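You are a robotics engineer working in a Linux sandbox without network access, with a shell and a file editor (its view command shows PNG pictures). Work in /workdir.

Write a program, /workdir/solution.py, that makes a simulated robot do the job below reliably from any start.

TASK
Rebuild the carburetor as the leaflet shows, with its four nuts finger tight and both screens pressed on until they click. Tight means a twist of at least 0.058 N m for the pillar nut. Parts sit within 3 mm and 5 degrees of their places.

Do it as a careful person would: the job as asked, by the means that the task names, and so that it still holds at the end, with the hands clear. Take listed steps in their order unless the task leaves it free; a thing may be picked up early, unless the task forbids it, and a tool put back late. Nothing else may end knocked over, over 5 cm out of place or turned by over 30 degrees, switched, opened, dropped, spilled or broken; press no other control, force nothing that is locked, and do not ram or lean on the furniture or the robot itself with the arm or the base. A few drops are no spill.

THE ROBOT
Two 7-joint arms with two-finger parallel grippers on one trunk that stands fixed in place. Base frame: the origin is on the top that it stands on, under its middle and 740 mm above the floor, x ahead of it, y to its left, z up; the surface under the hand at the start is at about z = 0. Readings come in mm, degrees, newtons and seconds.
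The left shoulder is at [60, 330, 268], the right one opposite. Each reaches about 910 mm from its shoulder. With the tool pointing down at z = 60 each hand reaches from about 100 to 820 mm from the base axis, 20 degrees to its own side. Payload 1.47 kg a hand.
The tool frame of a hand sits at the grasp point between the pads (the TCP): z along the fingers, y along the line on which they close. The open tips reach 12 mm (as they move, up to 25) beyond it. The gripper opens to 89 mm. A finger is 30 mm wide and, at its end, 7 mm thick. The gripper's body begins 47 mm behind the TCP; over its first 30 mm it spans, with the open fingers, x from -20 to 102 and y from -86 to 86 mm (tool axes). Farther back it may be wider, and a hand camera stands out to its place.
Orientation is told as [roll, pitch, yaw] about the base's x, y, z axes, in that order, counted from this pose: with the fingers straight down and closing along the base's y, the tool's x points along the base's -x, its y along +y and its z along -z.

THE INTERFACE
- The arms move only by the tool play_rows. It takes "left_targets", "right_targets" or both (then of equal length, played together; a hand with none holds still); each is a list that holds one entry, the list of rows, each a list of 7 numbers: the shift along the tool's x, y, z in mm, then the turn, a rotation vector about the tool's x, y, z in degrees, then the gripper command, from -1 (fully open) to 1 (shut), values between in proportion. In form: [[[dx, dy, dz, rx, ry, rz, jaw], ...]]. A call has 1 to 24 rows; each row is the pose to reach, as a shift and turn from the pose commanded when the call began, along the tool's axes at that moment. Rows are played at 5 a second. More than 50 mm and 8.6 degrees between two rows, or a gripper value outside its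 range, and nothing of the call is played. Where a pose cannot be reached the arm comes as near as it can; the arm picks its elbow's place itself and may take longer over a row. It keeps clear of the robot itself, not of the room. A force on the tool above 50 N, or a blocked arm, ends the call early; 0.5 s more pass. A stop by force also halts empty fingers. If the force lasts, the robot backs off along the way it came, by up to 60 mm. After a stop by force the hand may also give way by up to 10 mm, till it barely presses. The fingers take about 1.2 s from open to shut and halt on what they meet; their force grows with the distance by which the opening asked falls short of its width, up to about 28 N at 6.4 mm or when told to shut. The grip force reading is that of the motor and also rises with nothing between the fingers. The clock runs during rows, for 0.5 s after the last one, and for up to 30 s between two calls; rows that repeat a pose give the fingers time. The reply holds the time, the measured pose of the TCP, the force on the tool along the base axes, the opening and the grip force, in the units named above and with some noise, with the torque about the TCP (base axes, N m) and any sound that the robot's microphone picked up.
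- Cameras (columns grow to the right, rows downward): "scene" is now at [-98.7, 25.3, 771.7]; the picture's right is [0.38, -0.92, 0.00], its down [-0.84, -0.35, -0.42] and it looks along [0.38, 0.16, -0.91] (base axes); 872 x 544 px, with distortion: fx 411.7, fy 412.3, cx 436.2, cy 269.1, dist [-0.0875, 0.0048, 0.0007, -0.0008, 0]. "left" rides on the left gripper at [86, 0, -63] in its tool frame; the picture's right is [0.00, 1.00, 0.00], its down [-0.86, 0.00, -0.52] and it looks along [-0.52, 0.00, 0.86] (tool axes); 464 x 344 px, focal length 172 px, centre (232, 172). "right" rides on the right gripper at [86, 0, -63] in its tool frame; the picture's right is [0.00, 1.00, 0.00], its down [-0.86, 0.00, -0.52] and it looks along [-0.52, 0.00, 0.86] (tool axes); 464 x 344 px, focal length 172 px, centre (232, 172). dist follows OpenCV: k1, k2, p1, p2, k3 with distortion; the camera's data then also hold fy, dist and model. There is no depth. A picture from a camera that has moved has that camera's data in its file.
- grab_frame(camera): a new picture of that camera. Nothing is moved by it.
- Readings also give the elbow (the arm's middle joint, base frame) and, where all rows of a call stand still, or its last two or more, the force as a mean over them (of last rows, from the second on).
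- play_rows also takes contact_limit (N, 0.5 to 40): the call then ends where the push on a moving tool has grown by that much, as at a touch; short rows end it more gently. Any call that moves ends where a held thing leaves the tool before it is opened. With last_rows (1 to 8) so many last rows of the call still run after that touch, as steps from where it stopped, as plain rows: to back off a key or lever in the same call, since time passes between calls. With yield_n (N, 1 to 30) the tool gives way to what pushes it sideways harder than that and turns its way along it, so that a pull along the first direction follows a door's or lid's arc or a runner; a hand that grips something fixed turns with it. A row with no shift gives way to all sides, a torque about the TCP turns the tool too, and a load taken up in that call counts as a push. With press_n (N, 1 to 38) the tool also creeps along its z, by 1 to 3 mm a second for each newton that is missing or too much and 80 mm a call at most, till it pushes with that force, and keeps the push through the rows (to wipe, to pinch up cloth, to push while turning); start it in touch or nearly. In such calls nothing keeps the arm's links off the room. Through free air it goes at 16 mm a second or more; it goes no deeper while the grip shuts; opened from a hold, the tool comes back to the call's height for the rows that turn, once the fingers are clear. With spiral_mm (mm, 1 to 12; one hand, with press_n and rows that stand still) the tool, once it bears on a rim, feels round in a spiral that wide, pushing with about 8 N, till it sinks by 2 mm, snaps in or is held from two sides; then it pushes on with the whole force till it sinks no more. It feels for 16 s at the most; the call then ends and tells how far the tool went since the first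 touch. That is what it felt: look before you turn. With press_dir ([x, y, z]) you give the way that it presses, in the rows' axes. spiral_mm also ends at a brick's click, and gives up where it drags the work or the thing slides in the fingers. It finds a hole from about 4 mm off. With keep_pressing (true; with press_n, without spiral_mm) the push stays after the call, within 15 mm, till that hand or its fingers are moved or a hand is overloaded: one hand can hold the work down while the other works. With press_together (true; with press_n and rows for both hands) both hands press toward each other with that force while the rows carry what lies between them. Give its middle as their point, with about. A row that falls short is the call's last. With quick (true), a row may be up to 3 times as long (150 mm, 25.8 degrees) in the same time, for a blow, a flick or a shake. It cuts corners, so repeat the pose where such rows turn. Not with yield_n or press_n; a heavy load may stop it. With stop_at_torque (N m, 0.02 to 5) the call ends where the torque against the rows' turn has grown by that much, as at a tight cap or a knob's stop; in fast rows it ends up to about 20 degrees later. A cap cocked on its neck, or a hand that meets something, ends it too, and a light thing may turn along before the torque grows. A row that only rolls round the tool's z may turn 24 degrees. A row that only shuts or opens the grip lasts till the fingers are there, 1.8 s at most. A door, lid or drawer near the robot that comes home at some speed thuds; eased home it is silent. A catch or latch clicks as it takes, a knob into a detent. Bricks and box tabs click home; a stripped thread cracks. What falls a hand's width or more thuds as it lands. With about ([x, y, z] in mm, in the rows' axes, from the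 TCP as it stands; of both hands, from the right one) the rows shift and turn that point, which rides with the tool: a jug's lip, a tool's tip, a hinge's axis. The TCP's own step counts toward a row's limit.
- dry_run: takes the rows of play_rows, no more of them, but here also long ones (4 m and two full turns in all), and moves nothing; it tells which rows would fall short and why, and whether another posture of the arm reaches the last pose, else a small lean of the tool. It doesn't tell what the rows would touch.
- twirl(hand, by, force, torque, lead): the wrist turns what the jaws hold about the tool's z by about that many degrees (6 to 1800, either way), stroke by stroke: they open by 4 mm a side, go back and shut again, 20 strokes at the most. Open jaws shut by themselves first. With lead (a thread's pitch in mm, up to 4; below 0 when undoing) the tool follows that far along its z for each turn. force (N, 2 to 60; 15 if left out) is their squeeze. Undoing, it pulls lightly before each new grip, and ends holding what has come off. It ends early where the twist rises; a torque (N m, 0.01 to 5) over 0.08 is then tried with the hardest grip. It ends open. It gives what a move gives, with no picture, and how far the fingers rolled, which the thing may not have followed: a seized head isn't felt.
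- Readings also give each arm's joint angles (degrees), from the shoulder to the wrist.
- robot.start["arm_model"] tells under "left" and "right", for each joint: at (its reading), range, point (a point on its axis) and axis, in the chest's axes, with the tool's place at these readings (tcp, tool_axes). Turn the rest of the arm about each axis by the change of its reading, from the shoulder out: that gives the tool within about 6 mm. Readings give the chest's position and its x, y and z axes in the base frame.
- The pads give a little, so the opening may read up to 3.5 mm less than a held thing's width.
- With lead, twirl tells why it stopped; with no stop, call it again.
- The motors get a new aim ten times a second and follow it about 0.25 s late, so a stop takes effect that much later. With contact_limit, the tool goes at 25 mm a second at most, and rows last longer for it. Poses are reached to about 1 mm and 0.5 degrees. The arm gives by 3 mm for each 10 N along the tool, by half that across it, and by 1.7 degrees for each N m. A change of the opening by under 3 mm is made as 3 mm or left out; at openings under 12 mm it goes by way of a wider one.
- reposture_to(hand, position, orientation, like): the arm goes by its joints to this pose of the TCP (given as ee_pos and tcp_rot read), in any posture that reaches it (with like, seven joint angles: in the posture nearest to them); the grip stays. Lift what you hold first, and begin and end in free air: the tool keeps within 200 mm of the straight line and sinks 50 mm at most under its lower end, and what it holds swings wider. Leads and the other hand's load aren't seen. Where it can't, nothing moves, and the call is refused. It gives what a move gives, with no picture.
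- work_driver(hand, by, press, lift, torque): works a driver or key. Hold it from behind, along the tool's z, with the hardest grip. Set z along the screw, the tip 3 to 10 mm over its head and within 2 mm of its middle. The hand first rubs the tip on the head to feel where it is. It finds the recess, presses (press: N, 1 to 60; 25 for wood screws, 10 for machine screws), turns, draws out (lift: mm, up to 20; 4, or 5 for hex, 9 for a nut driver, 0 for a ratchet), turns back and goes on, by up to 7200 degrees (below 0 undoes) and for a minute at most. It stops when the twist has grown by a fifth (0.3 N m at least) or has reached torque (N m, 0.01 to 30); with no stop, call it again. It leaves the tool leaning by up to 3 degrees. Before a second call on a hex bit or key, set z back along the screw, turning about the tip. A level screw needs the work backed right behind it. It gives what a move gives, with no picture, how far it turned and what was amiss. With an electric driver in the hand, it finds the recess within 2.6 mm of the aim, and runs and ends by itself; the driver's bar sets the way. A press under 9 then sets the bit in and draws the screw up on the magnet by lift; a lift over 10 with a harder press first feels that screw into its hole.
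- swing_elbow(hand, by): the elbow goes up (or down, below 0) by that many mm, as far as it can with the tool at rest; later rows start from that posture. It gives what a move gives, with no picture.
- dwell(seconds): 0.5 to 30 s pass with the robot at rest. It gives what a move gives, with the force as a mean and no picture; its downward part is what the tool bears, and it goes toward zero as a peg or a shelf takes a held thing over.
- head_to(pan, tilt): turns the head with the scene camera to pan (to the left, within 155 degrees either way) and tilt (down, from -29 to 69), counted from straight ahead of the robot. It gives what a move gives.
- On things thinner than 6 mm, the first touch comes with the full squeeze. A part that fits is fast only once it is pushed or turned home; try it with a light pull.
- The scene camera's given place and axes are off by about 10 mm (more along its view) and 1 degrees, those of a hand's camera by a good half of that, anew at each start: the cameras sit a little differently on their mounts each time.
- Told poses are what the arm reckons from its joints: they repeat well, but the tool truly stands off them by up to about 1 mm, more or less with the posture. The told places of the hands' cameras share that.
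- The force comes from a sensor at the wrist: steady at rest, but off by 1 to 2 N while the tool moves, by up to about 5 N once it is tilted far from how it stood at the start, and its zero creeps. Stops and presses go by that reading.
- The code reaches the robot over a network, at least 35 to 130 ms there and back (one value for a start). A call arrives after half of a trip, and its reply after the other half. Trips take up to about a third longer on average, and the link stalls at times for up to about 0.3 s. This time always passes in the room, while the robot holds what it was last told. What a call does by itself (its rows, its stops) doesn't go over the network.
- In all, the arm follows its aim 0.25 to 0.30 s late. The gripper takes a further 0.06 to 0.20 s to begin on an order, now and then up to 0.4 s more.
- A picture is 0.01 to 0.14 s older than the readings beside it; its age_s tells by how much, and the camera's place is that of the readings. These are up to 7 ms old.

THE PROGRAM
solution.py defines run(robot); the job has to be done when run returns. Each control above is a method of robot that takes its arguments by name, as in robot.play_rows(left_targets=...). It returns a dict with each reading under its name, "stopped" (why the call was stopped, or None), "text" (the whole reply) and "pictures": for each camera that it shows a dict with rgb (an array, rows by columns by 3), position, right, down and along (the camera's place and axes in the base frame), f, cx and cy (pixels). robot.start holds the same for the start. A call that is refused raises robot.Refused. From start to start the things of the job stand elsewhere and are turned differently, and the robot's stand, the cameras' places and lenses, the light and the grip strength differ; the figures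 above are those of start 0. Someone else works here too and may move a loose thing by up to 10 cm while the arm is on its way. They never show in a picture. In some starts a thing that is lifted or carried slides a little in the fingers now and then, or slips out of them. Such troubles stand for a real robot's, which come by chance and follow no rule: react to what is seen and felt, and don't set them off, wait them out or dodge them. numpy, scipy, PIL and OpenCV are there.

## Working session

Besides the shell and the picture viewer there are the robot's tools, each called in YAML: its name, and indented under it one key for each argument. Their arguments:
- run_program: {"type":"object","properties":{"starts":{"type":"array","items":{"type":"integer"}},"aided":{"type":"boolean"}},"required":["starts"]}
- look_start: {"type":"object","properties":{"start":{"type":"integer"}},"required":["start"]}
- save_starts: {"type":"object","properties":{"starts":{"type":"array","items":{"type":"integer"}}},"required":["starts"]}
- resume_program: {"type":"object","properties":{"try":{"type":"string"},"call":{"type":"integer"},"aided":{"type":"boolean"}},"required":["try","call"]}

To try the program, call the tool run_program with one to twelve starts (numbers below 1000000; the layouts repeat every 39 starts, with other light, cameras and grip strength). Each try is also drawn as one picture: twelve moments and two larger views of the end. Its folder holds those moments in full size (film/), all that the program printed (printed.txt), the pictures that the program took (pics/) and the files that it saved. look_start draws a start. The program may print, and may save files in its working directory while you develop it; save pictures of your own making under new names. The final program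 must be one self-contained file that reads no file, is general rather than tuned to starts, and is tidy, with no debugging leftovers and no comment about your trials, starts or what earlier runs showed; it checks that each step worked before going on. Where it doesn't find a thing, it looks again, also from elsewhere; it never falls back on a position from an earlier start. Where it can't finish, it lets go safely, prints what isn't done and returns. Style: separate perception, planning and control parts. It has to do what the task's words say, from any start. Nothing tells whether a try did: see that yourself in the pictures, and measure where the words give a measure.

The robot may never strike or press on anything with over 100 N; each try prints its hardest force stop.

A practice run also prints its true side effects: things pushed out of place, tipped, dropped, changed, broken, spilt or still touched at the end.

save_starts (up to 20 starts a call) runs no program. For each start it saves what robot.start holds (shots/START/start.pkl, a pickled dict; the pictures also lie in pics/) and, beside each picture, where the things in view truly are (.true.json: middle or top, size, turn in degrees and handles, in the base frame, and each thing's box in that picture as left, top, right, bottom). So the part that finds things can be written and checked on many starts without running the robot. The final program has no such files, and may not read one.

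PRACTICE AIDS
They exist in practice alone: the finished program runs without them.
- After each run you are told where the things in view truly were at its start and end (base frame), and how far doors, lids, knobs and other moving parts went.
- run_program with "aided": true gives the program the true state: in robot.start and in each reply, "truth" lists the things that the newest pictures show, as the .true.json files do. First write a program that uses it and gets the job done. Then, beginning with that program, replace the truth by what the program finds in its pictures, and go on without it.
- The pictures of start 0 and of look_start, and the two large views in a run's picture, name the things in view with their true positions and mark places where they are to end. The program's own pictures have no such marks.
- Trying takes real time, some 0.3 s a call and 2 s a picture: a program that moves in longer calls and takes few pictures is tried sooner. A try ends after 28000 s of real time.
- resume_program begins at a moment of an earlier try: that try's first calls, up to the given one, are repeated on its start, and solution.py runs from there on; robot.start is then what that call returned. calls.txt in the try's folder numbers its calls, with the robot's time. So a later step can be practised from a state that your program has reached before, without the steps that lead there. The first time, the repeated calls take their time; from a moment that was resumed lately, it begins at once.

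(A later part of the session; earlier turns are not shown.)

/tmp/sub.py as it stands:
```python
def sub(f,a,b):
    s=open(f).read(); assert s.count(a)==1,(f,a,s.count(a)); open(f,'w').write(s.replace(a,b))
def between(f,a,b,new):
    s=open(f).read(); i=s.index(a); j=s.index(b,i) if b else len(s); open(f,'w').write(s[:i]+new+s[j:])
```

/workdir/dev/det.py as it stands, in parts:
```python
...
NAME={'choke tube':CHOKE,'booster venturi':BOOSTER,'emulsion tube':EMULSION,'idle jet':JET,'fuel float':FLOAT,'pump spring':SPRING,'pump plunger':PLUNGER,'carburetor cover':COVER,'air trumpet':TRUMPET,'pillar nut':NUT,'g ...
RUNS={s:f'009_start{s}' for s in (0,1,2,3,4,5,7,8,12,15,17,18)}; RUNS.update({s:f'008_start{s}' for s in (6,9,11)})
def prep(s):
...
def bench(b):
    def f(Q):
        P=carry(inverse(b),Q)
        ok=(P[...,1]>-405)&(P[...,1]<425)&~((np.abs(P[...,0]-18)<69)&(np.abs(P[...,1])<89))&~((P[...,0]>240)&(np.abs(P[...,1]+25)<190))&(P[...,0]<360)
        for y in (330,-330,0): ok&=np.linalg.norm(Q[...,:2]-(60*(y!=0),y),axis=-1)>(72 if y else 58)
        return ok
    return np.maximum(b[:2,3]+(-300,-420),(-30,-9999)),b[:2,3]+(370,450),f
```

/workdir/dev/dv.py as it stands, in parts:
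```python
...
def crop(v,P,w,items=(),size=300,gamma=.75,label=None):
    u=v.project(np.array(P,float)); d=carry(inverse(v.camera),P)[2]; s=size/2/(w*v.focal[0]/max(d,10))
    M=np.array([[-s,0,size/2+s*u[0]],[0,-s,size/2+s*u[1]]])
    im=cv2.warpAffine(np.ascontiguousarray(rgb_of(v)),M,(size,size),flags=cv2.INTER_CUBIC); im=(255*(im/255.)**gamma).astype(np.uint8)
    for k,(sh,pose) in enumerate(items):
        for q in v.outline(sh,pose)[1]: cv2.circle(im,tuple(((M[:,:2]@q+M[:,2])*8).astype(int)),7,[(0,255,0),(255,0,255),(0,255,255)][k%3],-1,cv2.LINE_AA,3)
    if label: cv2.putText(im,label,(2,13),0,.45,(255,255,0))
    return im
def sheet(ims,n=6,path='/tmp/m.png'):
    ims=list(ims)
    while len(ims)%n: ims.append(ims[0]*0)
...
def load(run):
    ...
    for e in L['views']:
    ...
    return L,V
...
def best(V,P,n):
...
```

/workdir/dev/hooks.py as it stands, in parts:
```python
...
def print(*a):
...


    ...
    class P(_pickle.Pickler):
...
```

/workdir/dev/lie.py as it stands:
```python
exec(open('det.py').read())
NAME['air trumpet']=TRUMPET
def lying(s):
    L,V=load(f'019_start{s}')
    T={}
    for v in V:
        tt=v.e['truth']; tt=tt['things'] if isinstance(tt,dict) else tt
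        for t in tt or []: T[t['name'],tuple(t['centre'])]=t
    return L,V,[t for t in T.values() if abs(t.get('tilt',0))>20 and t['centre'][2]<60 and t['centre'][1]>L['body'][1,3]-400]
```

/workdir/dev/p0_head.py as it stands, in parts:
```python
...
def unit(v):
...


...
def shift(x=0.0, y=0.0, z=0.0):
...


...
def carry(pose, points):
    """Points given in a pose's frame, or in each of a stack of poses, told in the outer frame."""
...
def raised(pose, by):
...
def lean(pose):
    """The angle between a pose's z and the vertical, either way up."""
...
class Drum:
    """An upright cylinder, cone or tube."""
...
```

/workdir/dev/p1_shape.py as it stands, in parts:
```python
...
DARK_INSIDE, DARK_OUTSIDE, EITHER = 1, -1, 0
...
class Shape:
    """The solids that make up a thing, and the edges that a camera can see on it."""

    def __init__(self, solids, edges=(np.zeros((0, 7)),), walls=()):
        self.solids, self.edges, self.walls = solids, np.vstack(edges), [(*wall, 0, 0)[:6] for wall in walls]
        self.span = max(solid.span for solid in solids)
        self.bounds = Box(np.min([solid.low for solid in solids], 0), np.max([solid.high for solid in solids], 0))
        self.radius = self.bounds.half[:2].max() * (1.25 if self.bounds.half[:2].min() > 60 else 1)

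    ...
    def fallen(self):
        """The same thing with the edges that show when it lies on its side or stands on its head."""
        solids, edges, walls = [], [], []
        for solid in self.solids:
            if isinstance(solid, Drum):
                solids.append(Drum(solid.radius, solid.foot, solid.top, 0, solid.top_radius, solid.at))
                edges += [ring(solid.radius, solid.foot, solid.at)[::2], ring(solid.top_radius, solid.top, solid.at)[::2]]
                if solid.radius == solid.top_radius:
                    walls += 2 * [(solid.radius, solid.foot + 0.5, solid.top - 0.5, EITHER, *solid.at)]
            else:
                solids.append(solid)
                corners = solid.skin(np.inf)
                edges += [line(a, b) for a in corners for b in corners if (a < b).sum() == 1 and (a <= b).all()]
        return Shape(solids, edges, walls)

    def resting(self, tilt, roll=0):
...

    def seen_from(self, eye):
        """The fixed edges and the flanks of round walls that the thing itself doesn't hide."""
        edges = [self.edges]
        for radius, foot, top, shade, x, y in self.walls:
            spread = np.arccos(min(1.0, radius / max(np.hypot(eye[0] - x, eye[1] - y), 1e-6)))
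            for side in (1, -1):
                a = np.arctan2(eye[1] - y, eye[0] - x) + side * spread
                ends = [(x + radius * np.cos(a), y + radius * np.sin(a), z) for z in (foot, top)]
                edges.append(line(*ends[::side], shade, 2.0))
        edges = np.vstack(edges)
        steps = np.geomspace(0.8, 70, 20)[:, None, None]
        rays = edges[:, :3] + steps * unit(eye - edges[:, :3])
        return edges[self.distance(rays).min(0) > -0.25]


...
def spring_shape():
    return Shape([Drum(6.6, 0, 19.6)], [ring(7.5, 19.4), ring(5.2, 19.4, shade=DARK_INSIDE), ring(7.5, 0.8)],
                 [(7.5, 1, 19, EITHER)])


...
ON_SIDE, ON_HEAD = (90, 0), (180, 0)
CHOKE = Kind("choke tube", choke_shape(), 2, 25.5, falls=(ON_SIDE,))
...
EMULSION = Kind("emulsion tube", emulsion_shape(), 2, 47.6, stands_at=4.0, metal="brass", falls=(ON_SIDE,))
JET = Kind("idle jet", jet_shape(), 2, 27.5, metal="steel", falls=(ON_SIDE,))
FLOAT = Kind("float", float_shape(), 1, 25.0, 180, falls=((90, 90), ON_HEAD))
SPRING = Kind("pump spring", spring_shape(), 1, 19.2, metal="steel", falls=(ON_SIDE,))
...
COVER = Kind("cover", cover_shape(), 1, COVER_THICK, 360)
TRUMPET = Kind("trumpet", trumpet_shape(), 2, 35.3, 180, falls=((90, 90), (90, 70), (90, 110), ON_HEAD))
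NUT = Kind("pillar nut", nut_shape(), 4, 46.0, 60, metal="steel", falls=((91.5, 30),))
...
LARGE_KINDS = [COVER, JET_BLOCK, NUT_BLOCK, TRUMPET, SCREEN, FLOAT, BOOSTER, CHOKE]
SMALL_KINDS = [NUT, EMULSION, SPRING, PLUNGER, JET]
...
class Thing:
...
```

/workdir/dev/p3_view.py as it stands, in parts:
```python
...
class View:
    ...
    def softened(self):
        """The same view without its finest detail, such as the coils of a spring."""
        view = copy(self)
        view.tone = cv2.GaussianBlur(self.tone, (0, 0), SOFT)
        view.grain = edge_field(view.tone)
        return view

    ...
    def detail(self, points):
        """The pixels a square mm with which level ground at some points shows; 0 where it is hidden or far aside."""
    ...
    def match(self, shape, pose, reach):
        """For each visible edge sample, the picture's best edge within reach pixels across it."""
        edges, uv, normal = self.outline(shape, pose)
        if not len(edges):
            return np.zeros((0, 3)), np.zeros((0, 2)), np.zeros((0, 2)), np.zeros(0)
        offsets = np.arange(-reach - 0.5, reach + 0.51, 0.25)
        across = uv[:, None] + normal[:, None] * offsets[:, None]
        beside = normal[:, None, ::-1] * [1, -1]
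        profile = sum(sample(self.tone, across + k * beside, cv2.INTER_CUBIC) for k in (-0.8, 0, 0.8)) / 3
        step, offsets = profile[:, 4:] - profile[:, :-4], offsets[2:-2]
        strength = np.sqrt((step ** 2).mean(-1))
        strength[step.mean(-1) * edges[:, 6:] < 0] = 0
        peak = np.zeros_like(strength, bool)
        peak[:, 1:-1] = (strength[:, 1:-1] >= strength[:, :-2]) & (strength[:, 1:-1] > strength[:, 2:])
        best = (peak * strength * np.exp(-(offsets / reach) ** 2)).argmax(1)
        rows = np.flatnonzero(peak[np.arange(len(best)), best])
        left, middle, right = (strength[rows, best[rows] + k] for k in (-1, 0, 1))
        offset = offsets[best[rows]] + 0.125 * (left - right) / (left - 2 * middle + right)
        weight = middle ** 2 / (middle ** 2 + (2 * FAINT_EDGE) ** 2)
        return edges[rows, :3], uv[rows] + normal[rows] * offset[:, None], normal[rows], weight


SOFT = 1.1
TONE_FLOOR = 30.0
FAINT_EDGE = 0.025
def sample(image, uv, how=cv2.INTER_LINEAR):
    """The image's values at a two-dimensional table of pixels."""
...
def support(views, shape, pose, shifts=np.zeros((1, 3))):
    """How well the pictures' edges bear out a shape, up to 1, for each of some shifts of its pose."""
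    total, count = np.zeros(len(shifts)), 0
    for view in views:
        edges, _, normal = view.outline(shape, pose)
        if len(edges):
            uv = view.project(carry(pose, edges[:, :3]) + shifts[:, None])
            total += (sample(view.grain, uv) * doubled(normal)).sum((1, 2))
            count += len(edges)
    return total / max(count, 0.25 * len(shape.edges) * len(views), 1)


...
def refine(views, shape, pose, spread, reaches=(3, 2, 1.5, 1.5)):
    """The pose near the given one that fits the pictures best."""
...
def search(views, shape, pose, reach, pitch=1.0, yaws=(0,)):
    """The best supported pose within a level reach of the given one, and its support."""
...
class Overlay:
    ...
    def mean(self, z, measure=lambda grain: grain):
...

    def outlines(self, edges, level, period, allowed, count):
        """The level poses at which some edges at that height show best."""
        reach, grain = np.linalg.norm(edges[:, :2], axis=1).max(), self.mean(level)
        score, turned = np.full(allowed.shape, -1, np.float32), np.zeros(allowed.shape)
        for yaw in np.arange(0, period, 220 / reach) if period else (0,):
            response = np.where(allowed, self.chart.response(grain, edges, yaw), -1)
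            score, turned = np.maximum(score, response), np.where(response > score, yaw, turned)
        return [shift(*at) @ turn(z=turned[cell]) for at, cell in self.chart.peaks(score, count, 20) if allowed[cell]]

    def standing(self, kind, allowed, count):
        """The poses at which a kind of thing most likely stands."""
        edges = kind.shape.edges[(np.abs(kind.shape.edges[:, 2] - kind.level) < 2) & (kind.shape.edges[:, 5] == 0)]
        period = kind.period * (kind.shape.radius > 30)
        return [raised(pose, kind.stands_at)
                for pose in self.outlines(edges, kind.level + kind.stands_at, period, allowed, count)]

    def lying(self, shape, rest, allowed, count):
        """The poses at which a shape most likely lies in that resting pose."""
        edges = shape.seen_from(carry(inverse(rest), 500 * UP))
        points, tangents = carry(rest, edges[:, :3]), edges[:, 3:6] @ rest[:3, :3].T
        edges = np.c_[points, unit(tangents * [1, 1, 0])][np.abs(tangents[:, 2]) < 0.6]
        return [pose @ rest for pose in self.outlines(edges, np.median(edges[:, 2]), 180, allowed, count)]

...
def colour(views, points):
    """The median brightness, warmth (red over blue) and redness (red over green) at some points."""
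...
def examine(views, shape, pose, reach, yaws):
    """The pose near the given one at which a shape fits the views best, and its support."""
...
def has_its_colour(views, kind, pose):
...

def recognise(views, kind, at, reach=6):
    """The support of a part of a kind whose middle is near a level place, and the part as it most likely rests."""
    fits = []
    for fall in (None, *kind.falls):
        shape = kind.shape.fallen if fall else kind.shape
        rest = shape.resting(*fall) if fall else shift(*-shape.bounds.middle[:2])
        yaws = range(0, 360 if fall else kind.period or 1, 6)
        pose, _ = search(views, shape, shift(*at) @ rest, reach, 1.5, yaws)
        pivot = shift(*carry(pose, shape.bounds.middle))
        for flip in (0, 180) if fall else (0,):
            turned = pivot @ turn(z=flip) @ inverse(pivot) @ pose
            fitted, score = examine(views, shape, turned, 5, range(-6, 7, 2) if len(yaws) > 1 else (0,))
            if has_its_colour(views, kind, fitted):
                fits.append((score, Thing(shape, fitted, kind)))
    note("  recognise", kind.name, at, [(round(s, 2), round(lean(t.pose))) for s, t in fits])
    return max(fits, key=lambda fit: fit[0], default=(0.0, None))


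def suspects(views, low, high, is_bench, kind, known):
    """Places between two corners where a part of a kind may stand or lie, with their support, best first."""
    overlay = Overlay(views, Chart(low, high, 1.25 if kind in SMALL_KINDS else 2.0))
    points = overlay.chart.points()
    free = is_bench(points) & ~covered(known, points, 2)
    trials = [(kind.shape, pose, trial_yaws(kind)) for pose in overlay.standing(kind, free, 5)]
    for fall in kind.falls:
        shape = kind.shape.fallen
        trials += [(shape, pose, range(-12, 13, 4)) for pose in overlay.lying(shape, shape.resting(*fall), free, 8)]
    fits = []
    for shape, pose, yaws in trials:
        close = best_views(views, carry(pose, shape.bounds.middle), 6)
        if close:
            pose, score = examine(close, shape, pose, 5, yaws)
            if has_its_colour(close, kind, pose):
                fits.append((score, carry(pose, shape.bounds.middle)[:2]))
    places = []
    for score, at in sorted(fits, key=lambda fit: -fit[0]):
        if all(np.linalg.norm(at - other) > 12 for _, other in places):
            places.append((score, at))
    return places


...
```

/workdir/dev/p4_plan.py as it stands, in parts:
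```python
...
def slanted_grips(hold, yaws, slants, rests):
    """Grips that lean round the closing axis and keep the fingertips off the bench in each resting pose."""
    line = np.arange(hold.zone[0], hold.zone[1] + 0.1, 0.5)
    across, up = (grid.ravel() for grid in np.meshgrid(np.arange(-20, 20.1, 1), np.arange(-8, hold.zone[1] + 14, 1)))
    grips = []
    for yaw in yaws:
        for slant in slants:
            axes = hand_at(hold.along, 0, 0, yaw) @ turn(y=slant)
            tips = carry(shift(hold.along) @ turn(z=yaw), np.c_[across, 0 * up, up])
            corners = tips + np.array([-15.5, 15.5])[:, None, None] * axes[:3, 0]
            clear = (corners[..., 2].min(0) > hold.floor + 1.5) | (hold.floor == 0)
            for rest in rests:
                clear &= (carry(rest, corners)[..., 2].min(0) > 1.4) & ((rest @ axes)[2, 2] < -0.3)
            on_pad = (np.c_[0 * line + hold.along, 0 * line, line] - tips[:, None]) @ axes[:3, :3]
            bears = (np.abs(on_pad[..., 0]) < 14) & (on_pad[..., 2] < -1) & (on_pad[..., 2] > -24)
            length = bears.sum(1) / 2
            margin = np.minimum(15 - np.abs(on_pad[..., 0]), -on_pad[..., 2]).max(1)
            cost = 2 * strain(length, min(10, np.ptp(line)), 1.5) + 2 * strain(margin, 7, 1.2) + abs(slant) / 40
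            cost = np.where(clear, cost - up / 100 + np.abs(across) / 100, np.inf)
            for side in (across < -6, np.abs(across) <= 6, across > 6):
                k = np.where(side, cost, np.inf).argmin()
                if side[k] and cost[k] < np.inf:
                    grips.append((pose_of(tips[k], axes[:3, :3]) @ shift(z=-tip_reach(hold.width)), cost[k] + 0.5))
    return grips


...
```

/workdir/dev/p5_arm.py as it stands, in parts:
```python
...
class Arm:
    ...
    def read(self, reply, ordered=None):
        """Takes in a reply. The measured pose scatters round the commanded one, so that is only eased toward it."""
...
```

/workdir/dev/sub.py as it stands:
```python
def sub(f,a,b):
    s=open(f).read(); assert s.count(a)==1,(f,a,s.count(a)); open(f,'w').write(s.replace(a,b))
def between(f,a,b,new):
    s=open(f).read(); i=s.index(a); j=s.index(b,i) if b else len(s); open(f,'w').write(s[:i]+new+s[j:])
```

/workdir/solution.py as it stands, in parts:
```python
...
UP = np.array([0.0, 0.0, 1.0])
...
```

```bash
cd /workdir/dev; cat > /tmp/e.py <<'E'
exec(open('sub.py').read())
f='p1_shape.py'
sub(f,'''walls=()):
        self.solids, self.edges, self.walls = solids, np.vstack(edges), [(*wall, 0, 0)[:6] for wall in walls]
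''','''walls=(), coiled=False):
        self.solids, self.edges, self.walls = solids, np.vstack(edges), [(*wall, 0, 0)[:6] for wall in walls]
        self.coiled, self.fuzzy = coiled, False
''')
sub(f,'''        return Shape(solids, edges, walls)
''','''        shape = Shape(solids, edges, walls)
        shape.fuzzy = self.coiled
        return shape
''')
sub(f,'[(7.5, 1, 19, EITHER)])','[(7.5, 1, 19, EITHER)], coiled=True)')
sub(f,'''    def seen_from(''','''    def lengthwise(self, pose):
        """The level step that takes the thing, in that pose, just past its own end."""
        return max(2.2 * self.bounds.half[:, None] * pose[:3, :3].T * [1, 1, 0], key=np.linalg.norm)

    def seen_from(''')
sub(f,'falls=((90, 90), (90, 70), (90, 110), ON_HEAD))','falls=((90, 90), ON_HEAD))')
f='p3_view.py'
sub(f,'SOFT = 1.1\n',''); sub(f,'(0, 0), SOFT)','(0, 0), 1.1)')
sub(f,'''        profile = sum(sample(self.tone, across''','''        tone = (self.softened if shape.fuzzy else self).tone
        profile = sum(sample(tone, across''')
sub(f,'total += (sample(view.grain, uv)','total += (sample((view.softened if shape.fuzzy else view).grain, uv)')
sub(f,'''        return [pose @ rest for pose in self.outlines(edges, np.median(edges[:, 2]), 180, allowed, count)]''',
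'''        crossed = np.c_[edges[:, :3], np.cross(UP, edges[:, 3:])]
        step = np.r_[shape.lengthwise(rest), 0, 0, 0]
        edges = np.vstack([edges, crossed[::2] + step, crossed[1::2] - step])
        return [pose @ rest for pose in self.outlines(edges, np.median(edges[:, 2]), 180, allowed, count)]''')
sub(f,'''        reach, grain = np.linalg.norm(edges[:, :2], axis=1).max(), self.mean(level)''','''        reach, grain = min(np.linalg.norm(edges[:, :2], axis=1).max(), 30 if period == 181 else 999), self.mean(level)''')
sub(f,'''        reach, grain = min(np.linalg.norm(edges[:, :2], axis=1).max(), 30 if period == 181 else 999), self.mean(level)
''','''        grain = self.mean(level)
''')
sub(f,'def outlines(self, edges, level, period, allowed, count):','def outlines(self, edges, level, yaws, allowed, count):')
sub(f,'for yaw in np.arange(0, period, 220 / reach) if period else (0,):','for yaw in yaws:')
sub(f,'''        period = kind.period * (kind.shape.radius > 30)
        return [raised(pose, kind.stands_at)
                for pose in self.outlines(edges, kind.level + kind.stands_at, period, allowed, count)]''','''        reach = np.linalg.norm(edges[:, :2], axis=1).max()
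        yaws = np.arange(0, kind.period, 220 / reach) if kind.period and kind.shape.radius > 30 else (0,)
        return [raised(pose, kind.stands_at)
                for pose in self.outlines(edges, kind.level + kind.stands_at, yaws, allowed, count)]''')
sub(f,'np.median(edges[:, 2]), 180, allowed, count)]','np.median(edges[:, 2]), range(0, 360, 10), allowed, count)]')
sub(f,'''def recognise(''','''def own_support(views, shape, pose):
    """A shape's support, less what it owes to lines that run on past both its ends."""
    here, *beyond = support(views, shape, pose, np.outer((0, 1, -1), shape.lengthwise(pose)))
    return here - max(0.0, min(beyond))


def recognise(''')
sub(f,'''            fitted, score = examine(views, shape, turned, 5, range(-6, 7, 2) if len(yaws) > 1 else (0,))
            if has_its_colour(views, kind, fitted):
                fits.append((score, Thing(shape, fitted, kind)))''','''            fitted, _ = examine(views, shape, turned, 5, range(-6, 7, 2) if len(yaws) > 1 else (0,))
            if has_its_colour(views, kind, fitted):
                fits.append((own_support(views, shape, fitted), Thing(shape, fitted, kind)))''')
sub(f,'''            pose, score = examine(close, shape, pose, 5, yaws)
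            if has_its_colour(close, kind, pose):
                fits.append((score, carry''','''            pose, _ = examine(close, shape, pose, 5, yaws)
            if has_its_colour(close, kind, pose):
                fits.append((own_support(close, shape, pose), carry''')
E
python3 - < /tmp/e.py; cat > evlie.py <<'E'
exec(open('lie.py').read())
K={k.name:k for k in LARGE_KINDS+SMALL_KINDS}
RUNS.update({100+s:f'019_start{s}' for s in (4,12,7,15)})
def note(*a): pass
for s in (4,12,7,15):
    L,_,TT=lying(s); _,V,b=prep(100+s)
    for v in V: v.white=L['whites'][v.side]
    near=[v for v in V if v.e['role']=='near']; far=[v for v in V if v.e['role']=='far']
    known=[Thing(K[n].shape,p,K[n]) for n,p in pickle.load(open(f'/workdir/runs/019_start{s}/known.pkl','rb'))]
    T={}
    for v in V:
        tt=v.e['truth']; tt=tt['things'] if isinstance(tt,dict) else tt
        for t in tt or []: T[t['name'],tuple(t['centre'])]=t
    for t in TT:
        k=NAME[t['name']]; P=np.array(t['centre'],float); t0=time.time()
        others=[Thing(Shape([Drum(max(o['size'])/2-1,0,20)]),shift(*o['centre'][:2])) for o in T.values() if o is not T[t['name'],tuple(t['centre'])] and o['name'] in NAME and 'cover' not in o['name'] and np.linalg.norm(o['centre'][:2]-P[:2])>max(o['size'])/2+5]
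        S=suspects(far,P[:2]-200,P[:2]+200,bench(b)[2],k,known+others)
        print(s,t['name'],f'{time.time()-t0:.1f}s',[(round(float(sc),2),round(float(np.linalg.norm(at-P[:2])))) for sc,at in S[:5]],end=' ')
        W=best(near,P,3)
        if W: t0=time.time(); sc,th=recognise(W,k,P[:2]+2); print('=>',round(sc,2),(th.middle-P).round(1),round(lean(th.pose)),round(np.degrees(np.arctan2(th.pose[1,2],th.pose[0,2]))),end='')
        print()
E
python3 - < evlie.py | sed 's/np.float64//g'
```

```text
4 emulsion tube 2.6s [(0.66, 1), (0.04, 148), (0.03, 145)] => 0.67 [-0.5  0.4  1.3] 90 152
4 idle jet 2.4s [(0.39, 1), (0.36, 258), (0.27, 108), (0.24, 115), (0.2, 133)] => 0.41 [ 0.6  0.5 -0.2] 90 127
4 idle jet 2.5s [(0.41, 1), (0.33, 151), (0.21, 78), (0.21, 65), (0.2, 142)] => 0.36 [ 0.1 -0.5 -0.7] 90 94
4 pump spring 1.9s [(0.42, 0), (0.3, 160), (0.3, 19), (0.29, 159), (0.26, 159)] => 0.47 [ 1.3  0.7 -1.2] 90 120
4 air trumpet 10.7s [(0.39, 1), (0.25, 103), (0.22, 82), (0.2, 82), (0.18, 73)] => 0.4 [ 0.9  1.5 -0.3] 90 -114
12 idle jet 2.2s [(0.38, 1), (0.27, 143), (0.27, 184), (0.26, 203), (0.26, 152)] => 0.28 [ 1.9 -2.6  0.1] 90 -175
12 fuel float 4.6s [(0.57, 1), (0.34, 12), (0.27, 176), (0.26, 184), (0.23, 199)] => 0.53 [ 2.2 -0.9 -0. ] 90 -38
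12 pump spring 1.9s [(0.78, 178), (0.37, 102), (0.37, 168), (0.36, 3), (0.35, 188)] => 0.52 [-3.5  1.7 -1.3] 90 -174
12 idle jet 2.4s [(0.49, 1), (0.31, 193), (0.31, 161), (0.28, 218), (0.27, 205)] 
7 booster venturi 10.4s [(0.35, 4), (0.28, 176), (0.24, 189), (0.24, 160), (0.23, 157)] => 0.56 [-0.  -0.  -0.5] 90 -141
7 idle jet 2.3s [(0.53, 0), (0.37, 192), (0.36, 161), (0.33, 210), (0.3, 91)] => 0.44 [-0.3 -1.2 -0.5] 90 37
7 idle jet 2.4s [(0.42, 1), (0.32, 46), (0.28, 118), (0.23, 191), (0.19, 200)] => 0.37 [ 0.   0.3 -0.3] 90 -85
7 pump spring 2.0s [(0.4, 3), (0.21, 40), (0.21, 69), (0.17, 106), (0.13, 118)] => 0.63 [-0.4 -1.4 -1.6] 90 4
7 pump plunger 2.1s [(0.46, 1), (0.26, 209), (0.14, 133), (0.13, 211), (0.07, 106)] => 0.63 [ 0.5 -0.1  0.8] 84 -83
15 emulsion tube 2.6s [(0.6, 1), (0.24, 152), (0.04, 198)] => 0.65 [-0.5  0.7 -0.2] 90 138
15 idle jet 2.5s [(0.4, 1), (0.3, 132), (0.28, 153), (0.26, 96), (0.25, 90)] => 0.4 [ 0.2 -0.1 -0.2] 90 -66
15 fuel float 3.4s [(0.6, 1), (0.27, 60), (0.26, 13), (0.25, 88), (0.24, 93)] => 0.54 [ 1.7  0.4 -0.4] 90 26
15 pump spring 1.8s [(0.43, 3), (0.33, 124), (0.31, 111), (0.3, 141), (0.25, 124)] => 0.55 [-0.  -0.8 -1.2] 90 139
15 pump plunger 2.2s [(0.45, 1), (0.2, 129), (0.19, 208), (0.18, 194), (0.03, 118)] => 0.6 [-0.4  0.6 -0.1] 84 99
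```

```bash
cd /workdir; grep -B3 -A1 "slipped" runs/*/notes.txt | cut -c1-170 | head -70; grep -l "left the tool" runs/*/printed.txt
```

```text
runs/015_start2/notes.txt-[366 605s] PLAN trumpet [191. 359.] left 2.2 lean 28 to [420. 415.   0.]
runs/015_start2/notes.txt-[368 612s]  seen [-0.3   0.34  0.  ] 0.06 0.87
runs/015_start2/notes.txt-[371 619s]  gripped 48.3 27.7 [ 0.2 -0.7  0.5]
runs/015_start2/notes.txt:[372 620s] PRINT Setback: the trumpet slipped out of the fingers.
runs/015_start2/notes.txt-[372 620s] SETBACK [201.2 361.2  94.2] 19.8
--
runs/017_start4/notes.txt-[361 0s] PLAN screen [ 377. -139.] left 0.3 lean 0 to [306.  70. 152.]
runs/017_start4/notes.txt-[364 626s]  seen [0.4  0.47 0.  ] 0.0 0.73
runs/017_start4/notes.txt-[367 632s]  gripped 53.6 1.5 [0.1 0.3 1.2]
runs/017_start4/notes.txt:[368 634s] PRINT Setback: the screen slipped out of the fingers.
runs/017_start4/notes.txt-[368 634s] SETBACK [ 377.3 -138.3   98.5] 52.8
--
runs/019_start4/notes.txt-[129 239s] PLAN booster venturi [ 506. -261.] right 2.38 lean 0 to [ 321. -235.   30.]
runs/019_start4/notes.txt-[132 249s]  seen [ 0.08 -1.4   0.  ] -0.03 0.88
runs/019_start4/notes.txt-[135 254s]  gripped 36.8 28.2 [ 0.6 -0.6  0.8]
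runs/019_start4/notes.txt:[136 255s] SETBACK the booster venturi slipped out of the fingers
runs/019_start4/notes.txt-[138 257s] PLAN idle jet [310. -96.] right 4.36 lean 0 to [ 321. -235.   30.]
runs/010_start4/printed.txt
runs/011_start4/printed.txt
runs/017_start4/printed.txt
```

```bash
cd /workdir/dev; cat > /tmp/a.py <<'E'
exec(open('lie.py').read())
K={k.name:k for k in LARGE_KINDS+SMALL_KINDS}
ims=[]
for s in (4,8):
    L,V=load(f'015_start{s}')
    for v in [v for v in V if v.e.get('role')=='after'][:14]:
        k=K[v.e['kind']]; p=v.e['seat']
        ims.append(crop(v,carry(p,(0,0,k.level)),max(25,k.shape.radius*1.5),[],size=230,label=k.name))
sheet(ims,7)
E
python3 - < /tmp/a.py
```

```text
(no output)
```

View /tmp/m.png

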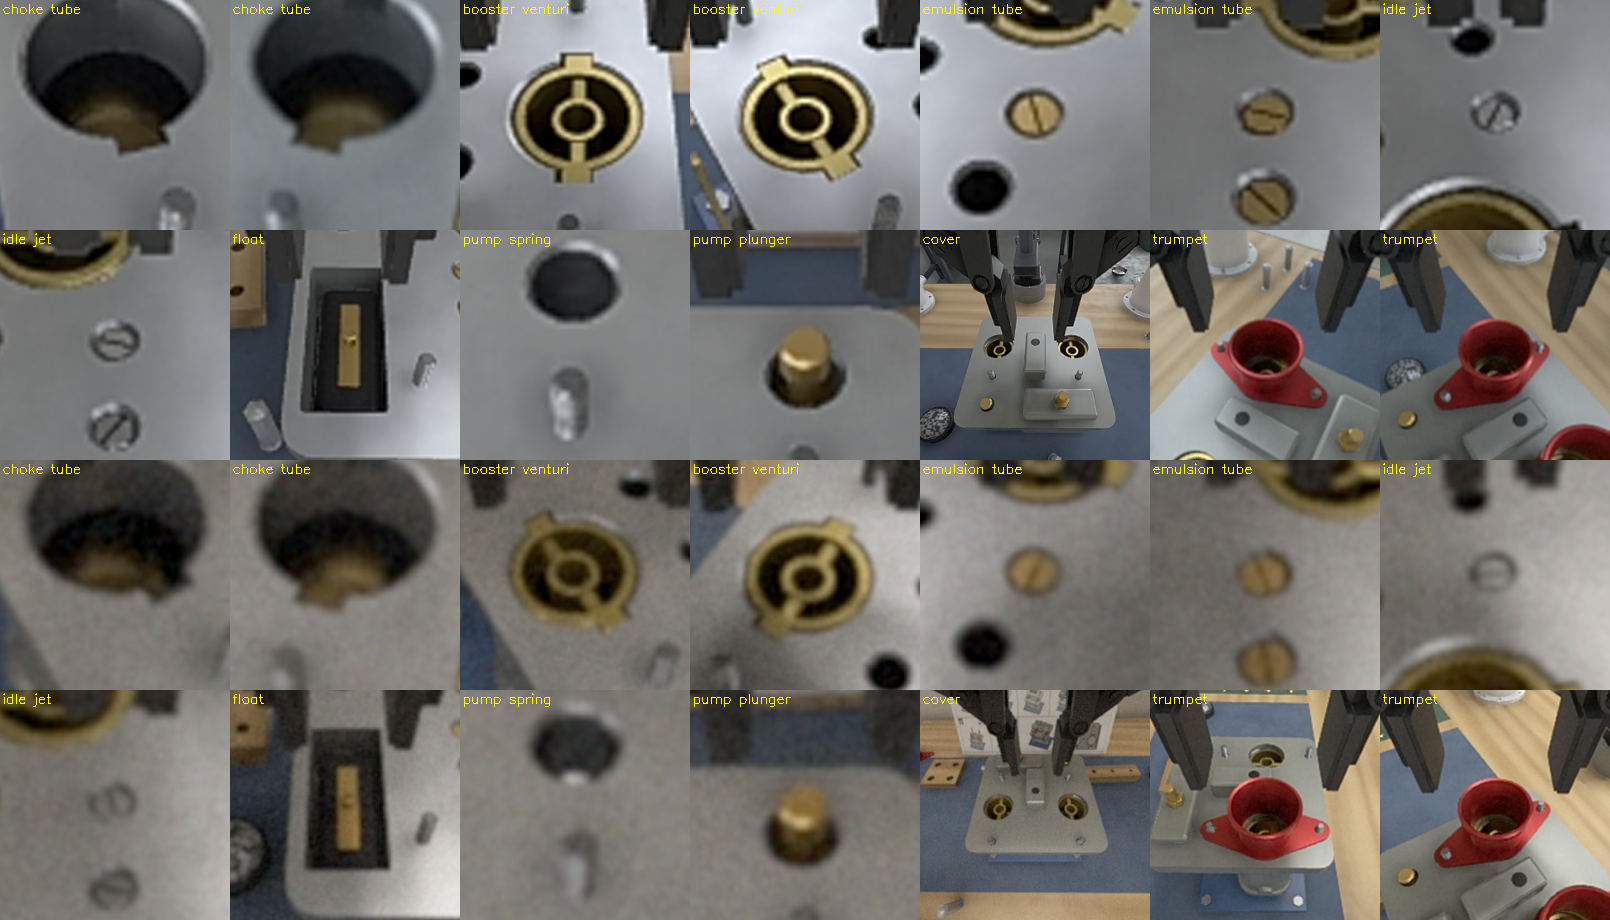

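```bash
cd /workdir/dev; cat > /tmp/a.py <<'E'
exec(open('lie.py').read())
K={k.name:k for k in LARGE_KINDS+SMALL_KINDS}
from collections import defaultdict
R=defaultdict(lambda:([],[]))
for s in (0,2,4,7,8,12):
    L,V=load(f'015_start{s}')
    for v in V: v.white=L['whites'][v.side]
    A=[v for v in V if v.e.get('role')=='after']
    for i,v in enumerate(A):
        k=K[v.e['kind']]; p=v.e['seat'].copy()
        def feat(v):
            if k in (EMULSION,JET): return round(float(colour([v],carry(p,[(a,b,k.level) for a in (-2,0,2) for b in (-2,0,2)]))[0]),2)
            if k in (CHOKE,SPRING):
                away=unit((p[:3,3]-v.camera[:3,3])*[1,1,0])*k.shape.radius
                return tuple(round(float(colour([v],p[:3,3]+away+[(0,0,k.level+d) for d in dd])[0]),2) for dd in ((-3,-6,-9),(4,7,10)))
            q=refine([v],k.shape,p,(1,1,1.5,0,0,2*(k.period>60)))
            return round(float(support([v],k.shape,q)[0]),2),round(float(q[2,3]-p[2,3]),1)
        R[k.name][0].append(feat(v))
        E=[w for w in A[:i] if w.detail(carry(p,[(0,0,k.level)]))[0]>0.6]
        if E: R[k.name][1].append(feat(E[-1]))
for k,(a,b) in R.items(): print(k,'\n  full',a,'\n  empty',b)
E
python3 - < /tmp/a.py
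```

```text
choke tube 
  full [(-1.58, -0.93), (-1.76, -1.11), (-1.78, -1.38), (-1.7, -1.3), (-1.34, -0.82), (-1.58, -1.02), (-1.52, -1.06), (-1.53, -0.94), (-1.56, -1.17), (-1.61, -1.16)] 
  empty [(-0.94, -0.82), (-0.72, -0.62), (-0.95, -0.93)]
booster venturi 
  full [(0.69, -0.5), (0.67, -0.6), (0.72, -0.6), (0.76, -0.9), (0.65, 0.6), (0.62, 0.4), (0.74, -0.3), (0.73, -0.6)] 
  empty [(0.42, 1.1), (0.36, 1.3), (0.39, 1.0), (0.39, 1.1), (0.4, 0.5), (0.34, 1.0), (0.27, 1.0), (0.32, 1.7)]
emulsion tube 
  full [-0.51, -0.47, 0.01, -0.43, -0.41, -0.5, -0.53, -0.54] 
  empty [-1.51, -1.55, -1.43, -1.43, -1.48, -1.55, -1.59, -1.78]
idle jet 
  full [-0.15, -0.48, -0.2, -0.29, -0.22, -0.4, -0.52, -0.54] 
  empty [-1.35, -1.5, -1.34, -1.39, -1.28, -1.21, -1.48, -1.48]
float 
  full [(0.76, 0.0), (0.76, -0.4), (0.61, -0.2), (0.74, -0.5)] 
  empty [(0.1, -0.1), (0.16, -0.1), (0.11, -0.3), (0.09, -0.6)]
pump spring 
  full [(-0.22, -1.21), (0.03, -0.98), (-0.18, -1.07), (-0.09, -1.48)] 
  empty [(-0.41, -0.37), (-0.22, -0.21), (-0.98, -0.96), (-0.29, -1.44)]
pump plunger 
  full [(0.15, -0.7), (0.16, -0.6), (0.07, -0.4), (0.22, 0.0)] 
  empty [(-0.09, 0.1), (-0.11, 0.2), (-0.14, -0.1), (-0.1, 0.1)]
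cover 
  full [(0.68, 0.2), (0.78, -0.1), (0.71, -0.3), (0.81, -0.2)] 
  empty [(0.43, -1.2), (0.46, -1.9), (0.43, -1.2), (0.23, -0.6)]
trumpet 
  full [(0.76, -0.8), (0.79, -0.7), (0.71, -0.8), (0.73, -1.7), (0.74, 0.3), (0.77, -0.8), (0.72, -1.3), (0.75, -1.2)] 
  empty [(-0.0, -0.3), (0.18, -1.5), (0.01, -0.3), (0.11, 0.2), (0.06, -0.8), (0.02, -0.4), (0.03, -0.4), (0.15, -0.5)]
```

```bash
cd /workdir; python3 - <<'E'
import re,glob,numpy as np,collections
D=collections.defaultdict(list)
for f in sorted(glob.glob('runs/01[3-8]*/notes.txt')):
    kind=None
    for l in open(f):
        m=re.search(r'PLAN (.*?) \[',l)
        if m: kind=m.group(1)
        if ' held ' in l:
            n=[float(x) for x in re.findall(r'-?\d+\.\d*',l.split('held')[1])]
            D[kind].append((f[5:16],n))
for k,v in D.items():
    a=np.array([n[:7] for _,n in v]); print(k,len(a),'mean',a.mean(0).round(2),'sd',a.std(0).round(2),'min score',a[:,6].min())
    for f,n in v:
        if np.abs(n[:3]-a[:,:3].mean(0)).max()>0.9 or n[6]<a[:,6].mean()-.2: print('    ',f,n)
E
grep -h "lowered" runs/015*/notes.txt | grep -v "\[0. 0.\]" | wc -l;  grep -h "lowered" runs/015*/notes.txt | wc -l; grep -B4 "lowered" runs/015*/notes.txt | grep -v "\[0. 0.\]" | grep "lowered" | cut -c1-140 | head -30
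```

```text
22
97
runs/015_start0/notes.txt:[85 159s]  lowered True [1.2 0. ] [ 1.43  0.16 -3.12] [-0.2 -0.7 -0.3]
runs/015_start0/notes.txt:[86 161s]  lowered False [1.2 0. ] [  0.93  -0.14 -11.02] [-0.1 -0.3 -0.2]
runs/015_start12/notes.txt:[254 443s]  lowered False [1.2 0. ] [  1.75   0.24 -12.96] [-0.3 -0.2  0.3]
runs/015_start12/notes.txt:[296 504s]  lowered True [1.2 0. ] [ 1.61 -0.49 -0.64] [-0.9  0.   1.5]
runs/015_start12/notes.txt:[297 506s]  lowered True [1.2 0. ] [ 1.12  0.11 -0.94] [-1.7  0.1  1. ]
runs/015_start12/notes.txt:[300 510s]  lowered True [-1.2  0. ] [-0.29  0.21 -2.74] [-0.9  0.1  1. ]
runs/015_start12/notes.txt:[301 511s]  lowered True [-1.2  0. ] [-0.1   0.21 -2.84] [-0.8  0.3  0.9]
runs/015_start12/notes.txt:[304 516s]  lowered True [0.6  1.04] [-0.03  0.71 -3.03] [-1.  -0.4  0.5]
runs/015_start12/notes.txt:[305 520s]  lowered True [0.6  1.04] [ -0.23   0.81 -24.53] [-2.  -0.4  1.3]
runs/015_start12/notes.txt:[345 581s]  lowered True [1.2 0. ] [ 0.97 -0.6  14.68] [-1.  -0.1  1.2]
runs/015_start12/notes.txt:[346 583s]  lowered True [1.2 0. ] [ 0.91 -0.67 14.58] [-1.1 -0.3  1.3]
runs/015_start12/notes.txt:[349 588s]  lowered False [-1.2  0. ] [-0.95  0.01  4.98] [ 0.3 -3.   2.8]
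runs/015_start12/notes.txt:[383 648s]  lowered True [1.2 0. ] [ 0.55  0.54 15.66] [-0.1 -0.2  0.8]
runs/015_start12/notes.txt:[384 650s]  lowered True [1.2 0. ] [ 0.75  0.44 14.96] [-0.8  0.1  1.3]
runs/015_start12/notes.txt:[385 651s]  lowered True [1.2 0. ] [ 0.85  0.44 15.06] [-0.7 -0.2  1.6]
runs/015_start12/notes.txt:[388 657s]  lowered False [-1.2  0. ] [-0.41  0.48  6.06] [-0.5  1.9  4.8]
runs/015_start2/notes.txt:[358 595s]  lowered True [1.2 0. ] [ 1.05 -1.09 14.87] [-0.5 -0.4  0.1]
runs/015_start2/notes.txt:[359 596s]  lowered True [1.2 0. ] [ 1.09 -1.36 14.77] [-0.3 -0.5  0.2]
runs/015_start2/notes.txt:[362 602s]  lowered False [-1.2  0. ] [-0.42 -0.55  5.17] [-0.6  0.8  2.9]
runs/015_start4/notes.txt:[259 453s]  lowered False [1.2 0. ] [  0.7   -0.08 -13.92] [0.3 0.1 0.6]
runs/015_start8/notes.txt:[280 510s]  lowered True [1.2 0. ] [ 1.34 -0.46 -0.38] [-0.2  1.  -0.1]
runs/015_start8/notes.txt:[281 513s]  lowered False [1.2 0. ] [  1.54  -0.65 -13.28] [-0.2  0.2 -0.1]Traceback (most recent call last):
  File "<stdin>", line 12, in <module>
ValueError: setting an array element with a sequence. The requested array has an inhomogeneous shape after 1 dimensions. The detected shape was (19,) + inhomogeneous part.
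```

```bash
cd /workdir; python3 - <<'E'
import re,glob,numpy as np,collections
D=collections.defaultdict(list)
for f in sorted(glob.glob('runs/01[5-8]*/notes.txt')):
    kind=None
    for l in open(f):
        m=re.search(r'PLAN (.*?) \[',l)
        if m: kind=m.group(1)
        if ' held ' in l:
            n=[float(x) for x in re.findall(r'-?\d+\.\d*',l.split('held')[1])]
            if len(n)==8: D[kind].append((f[5:16],n))
for k,v in D.items():
    a=np.array([n[:7] for _,n in v]); print(k,len(a),'mean',a.mean(0).round(2),'sd',a.std(0).round(2),'min score',a[:,6].min())
    for f,n in v:
        if np.abs(n[:3]-a[:,:3].mean(0)).max()>0.9 or n[6]<a[:,6].mean()-.2: print('    ',f,n)
E
cd dev; cat > /tmp/a.py <<'E'
exec(open('lie.py').read())
K={k.name:k for k in LARGE_KINDS+SMALL_KINDS}
ims=[]
for s,names in ((12,('pump plunger','trumpet','idle jet','pump spring','emulsion tube','float','pillar nut')),(4,('pump plunger','choke tube','idle jet','pump spring','emulsion tube','booster venturi','pillar nut','cover'))):
    L,V=load(f'015_start{s}'); seen=set()
    for v in [v for v in V if v.e.get('role')=='hover']:
        k=K[v.e['kind']]
        if k.name in names and k not in seen:
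            seen.add(k); p=v.tool@v.e['held']
            ims.append(crop(v,carry(p,k.shape.bounds.middle),max(32,k.shape.radius*1.3),[(k.shape,p)],size=320,label=k.name))
sheet(ims,5)
E
python3 - < /tmp/a.py
```

```text
choke tube 10 mean [-0.04  0.1   0.01  0.    0.    0.    0.63] sd [0.41 0.15 0.21 0.   0.04 0.   0.06] min score 0.52
booster venturi 8 mean [ 0.36  0.1  -0.1  -0.    0.08 -0.12  0.71] sd [0.26 0.2  0.13 0.   0.04 0.54 0.06] min score 0.59
emulsion tube 8 mean [-0.14  0.03 -0.01  0.    0.01  0.    0.51] sd [0.39 0.15 0.04 0.   0.01 0.   0.08] min score 0.38
idle jet 8 mean [-0.3  -0.07 -0.03  0.    0.01  0.    0.38] sd [0.15 0.1  0.02 0.   0.   0.   0.15] min score 0.16
     015_start4/ [-0.59, -0.12, -0.07, 0.0, 0.0, 0.0, 0.16, 8.0]
float 4 mean [ 0.23  0.08  0.06  0.   -0.    0.04  0.68] sd [0.46 0.22 0.08 0.   0.01 0.43 0.04] min score 0.62
pump spring 4 mean [-0.04 -0.11 -0.02  0.   -0.01  0.    0.23] sd [0.17 0.36 0.01 0.   0.   0.   0.19] min score 0.03
     015_start8/ [-0.18, 0.03, -0.01, 0.0, -0.01, 0.0, 0.03, 15.2]
pump plunger 4 mean [-0.36  0.19 -0.    0.   -0.03  0.    0.5 ] sd [0.26 0.33 0.03 0.   0.01 0.   0.14] min score 0.35
cover 4 mean [-0.1   0.    0.32  0.    0.1   0.15  0.8 ] sd [0.29 0.18 0.3  0.   0.05 0.19 0.04] min score 0.75
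trumpet 8 mean [-0.16 -0.16 -0.05  0.    0.01 -0.18  0.79] sd [0.34 0.19 0.15 0.   0.04 1.37 0.05] min score 0.67
pillar nut 4 mean [ 0.06  0.06 -0.04  0.    0.05  0.    0.5 ] sd [0.2  0.15 0.02 0.   0.04 0.   0.03] min score 0.46
screen 2 mean [-0.5  -0.02 -0.02  0.    0.04  0.    0.36] sd [0.16 0.14 0.02 0.   0.04 0.   0.01] min score 0.35
```

View /tmp/m.png

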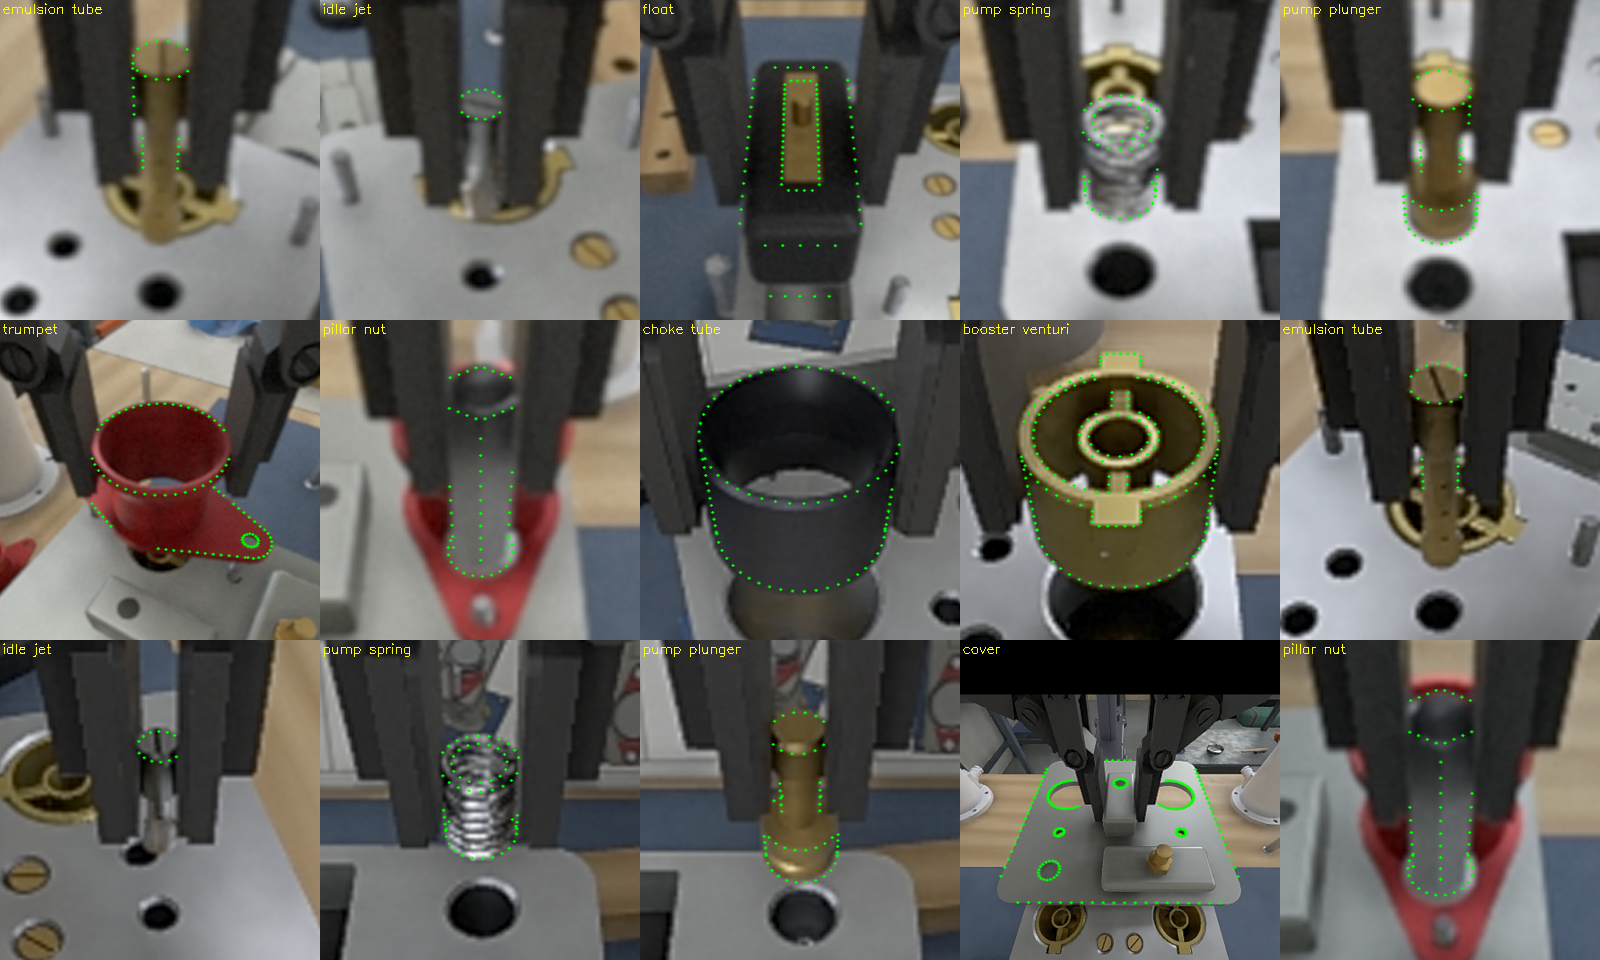

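```bash
cd /workdir/dev; python3 evdet.py 2>&1 | sed 's/np.float64//g' | cut -c1-420
```

```text
0 23s BAD [] MISS {} weak [('pump spring', 0.36, [127.0, -154.0])] rivals []
1 26s BAD [] MISS {} weak [] rivals []
2 26s BAD [] MISS {} weak [] rivals []
3 24s BAD [] MISS {} weak [] rivals []
4 27s BAD [] MISS {} weak [] rivals []
5 32s BAD [('pillar nut', [171.0, 360.0], 74.4)] MISS {'pillar nut': 1} weak [] rivals []
7 24s BAD [('pump spring', [500.0, -293.0], 508.3)] MISS {} weak [('pump spring', 0.38, [-8.0, -308.0])] rivals [('pump spring', (0.37), [500.0, -293.0]), ('pump spring', (0.32), [-7.0, 304.0])]
8 26s BAD [] MISS {} weak [] rivals []
12 25s BAD [] MISS {} weak [] rivals []
15 24s BAD [] MISS {} weak [] rivals []
17 22s BAD [] MISS {} weak [] rivals []
18 25s BAD [('emulsion tube', [374.0, 112.0], 46.1)] MISS {'emulsion tube': 1} weak [('idle jet', 0.37, [245.0, 323.0])] rivals []
6 25s BAD [] MISS {} weak [] rivals [('idle jet', (0.37), [0.0, 357.0])]
9 24s BAD [] MISS {} weak [('pump spring', 0.37, [159.0, -149.0])] rivals []
11 23s BAD [] MISS {} weak [] rivals []
```

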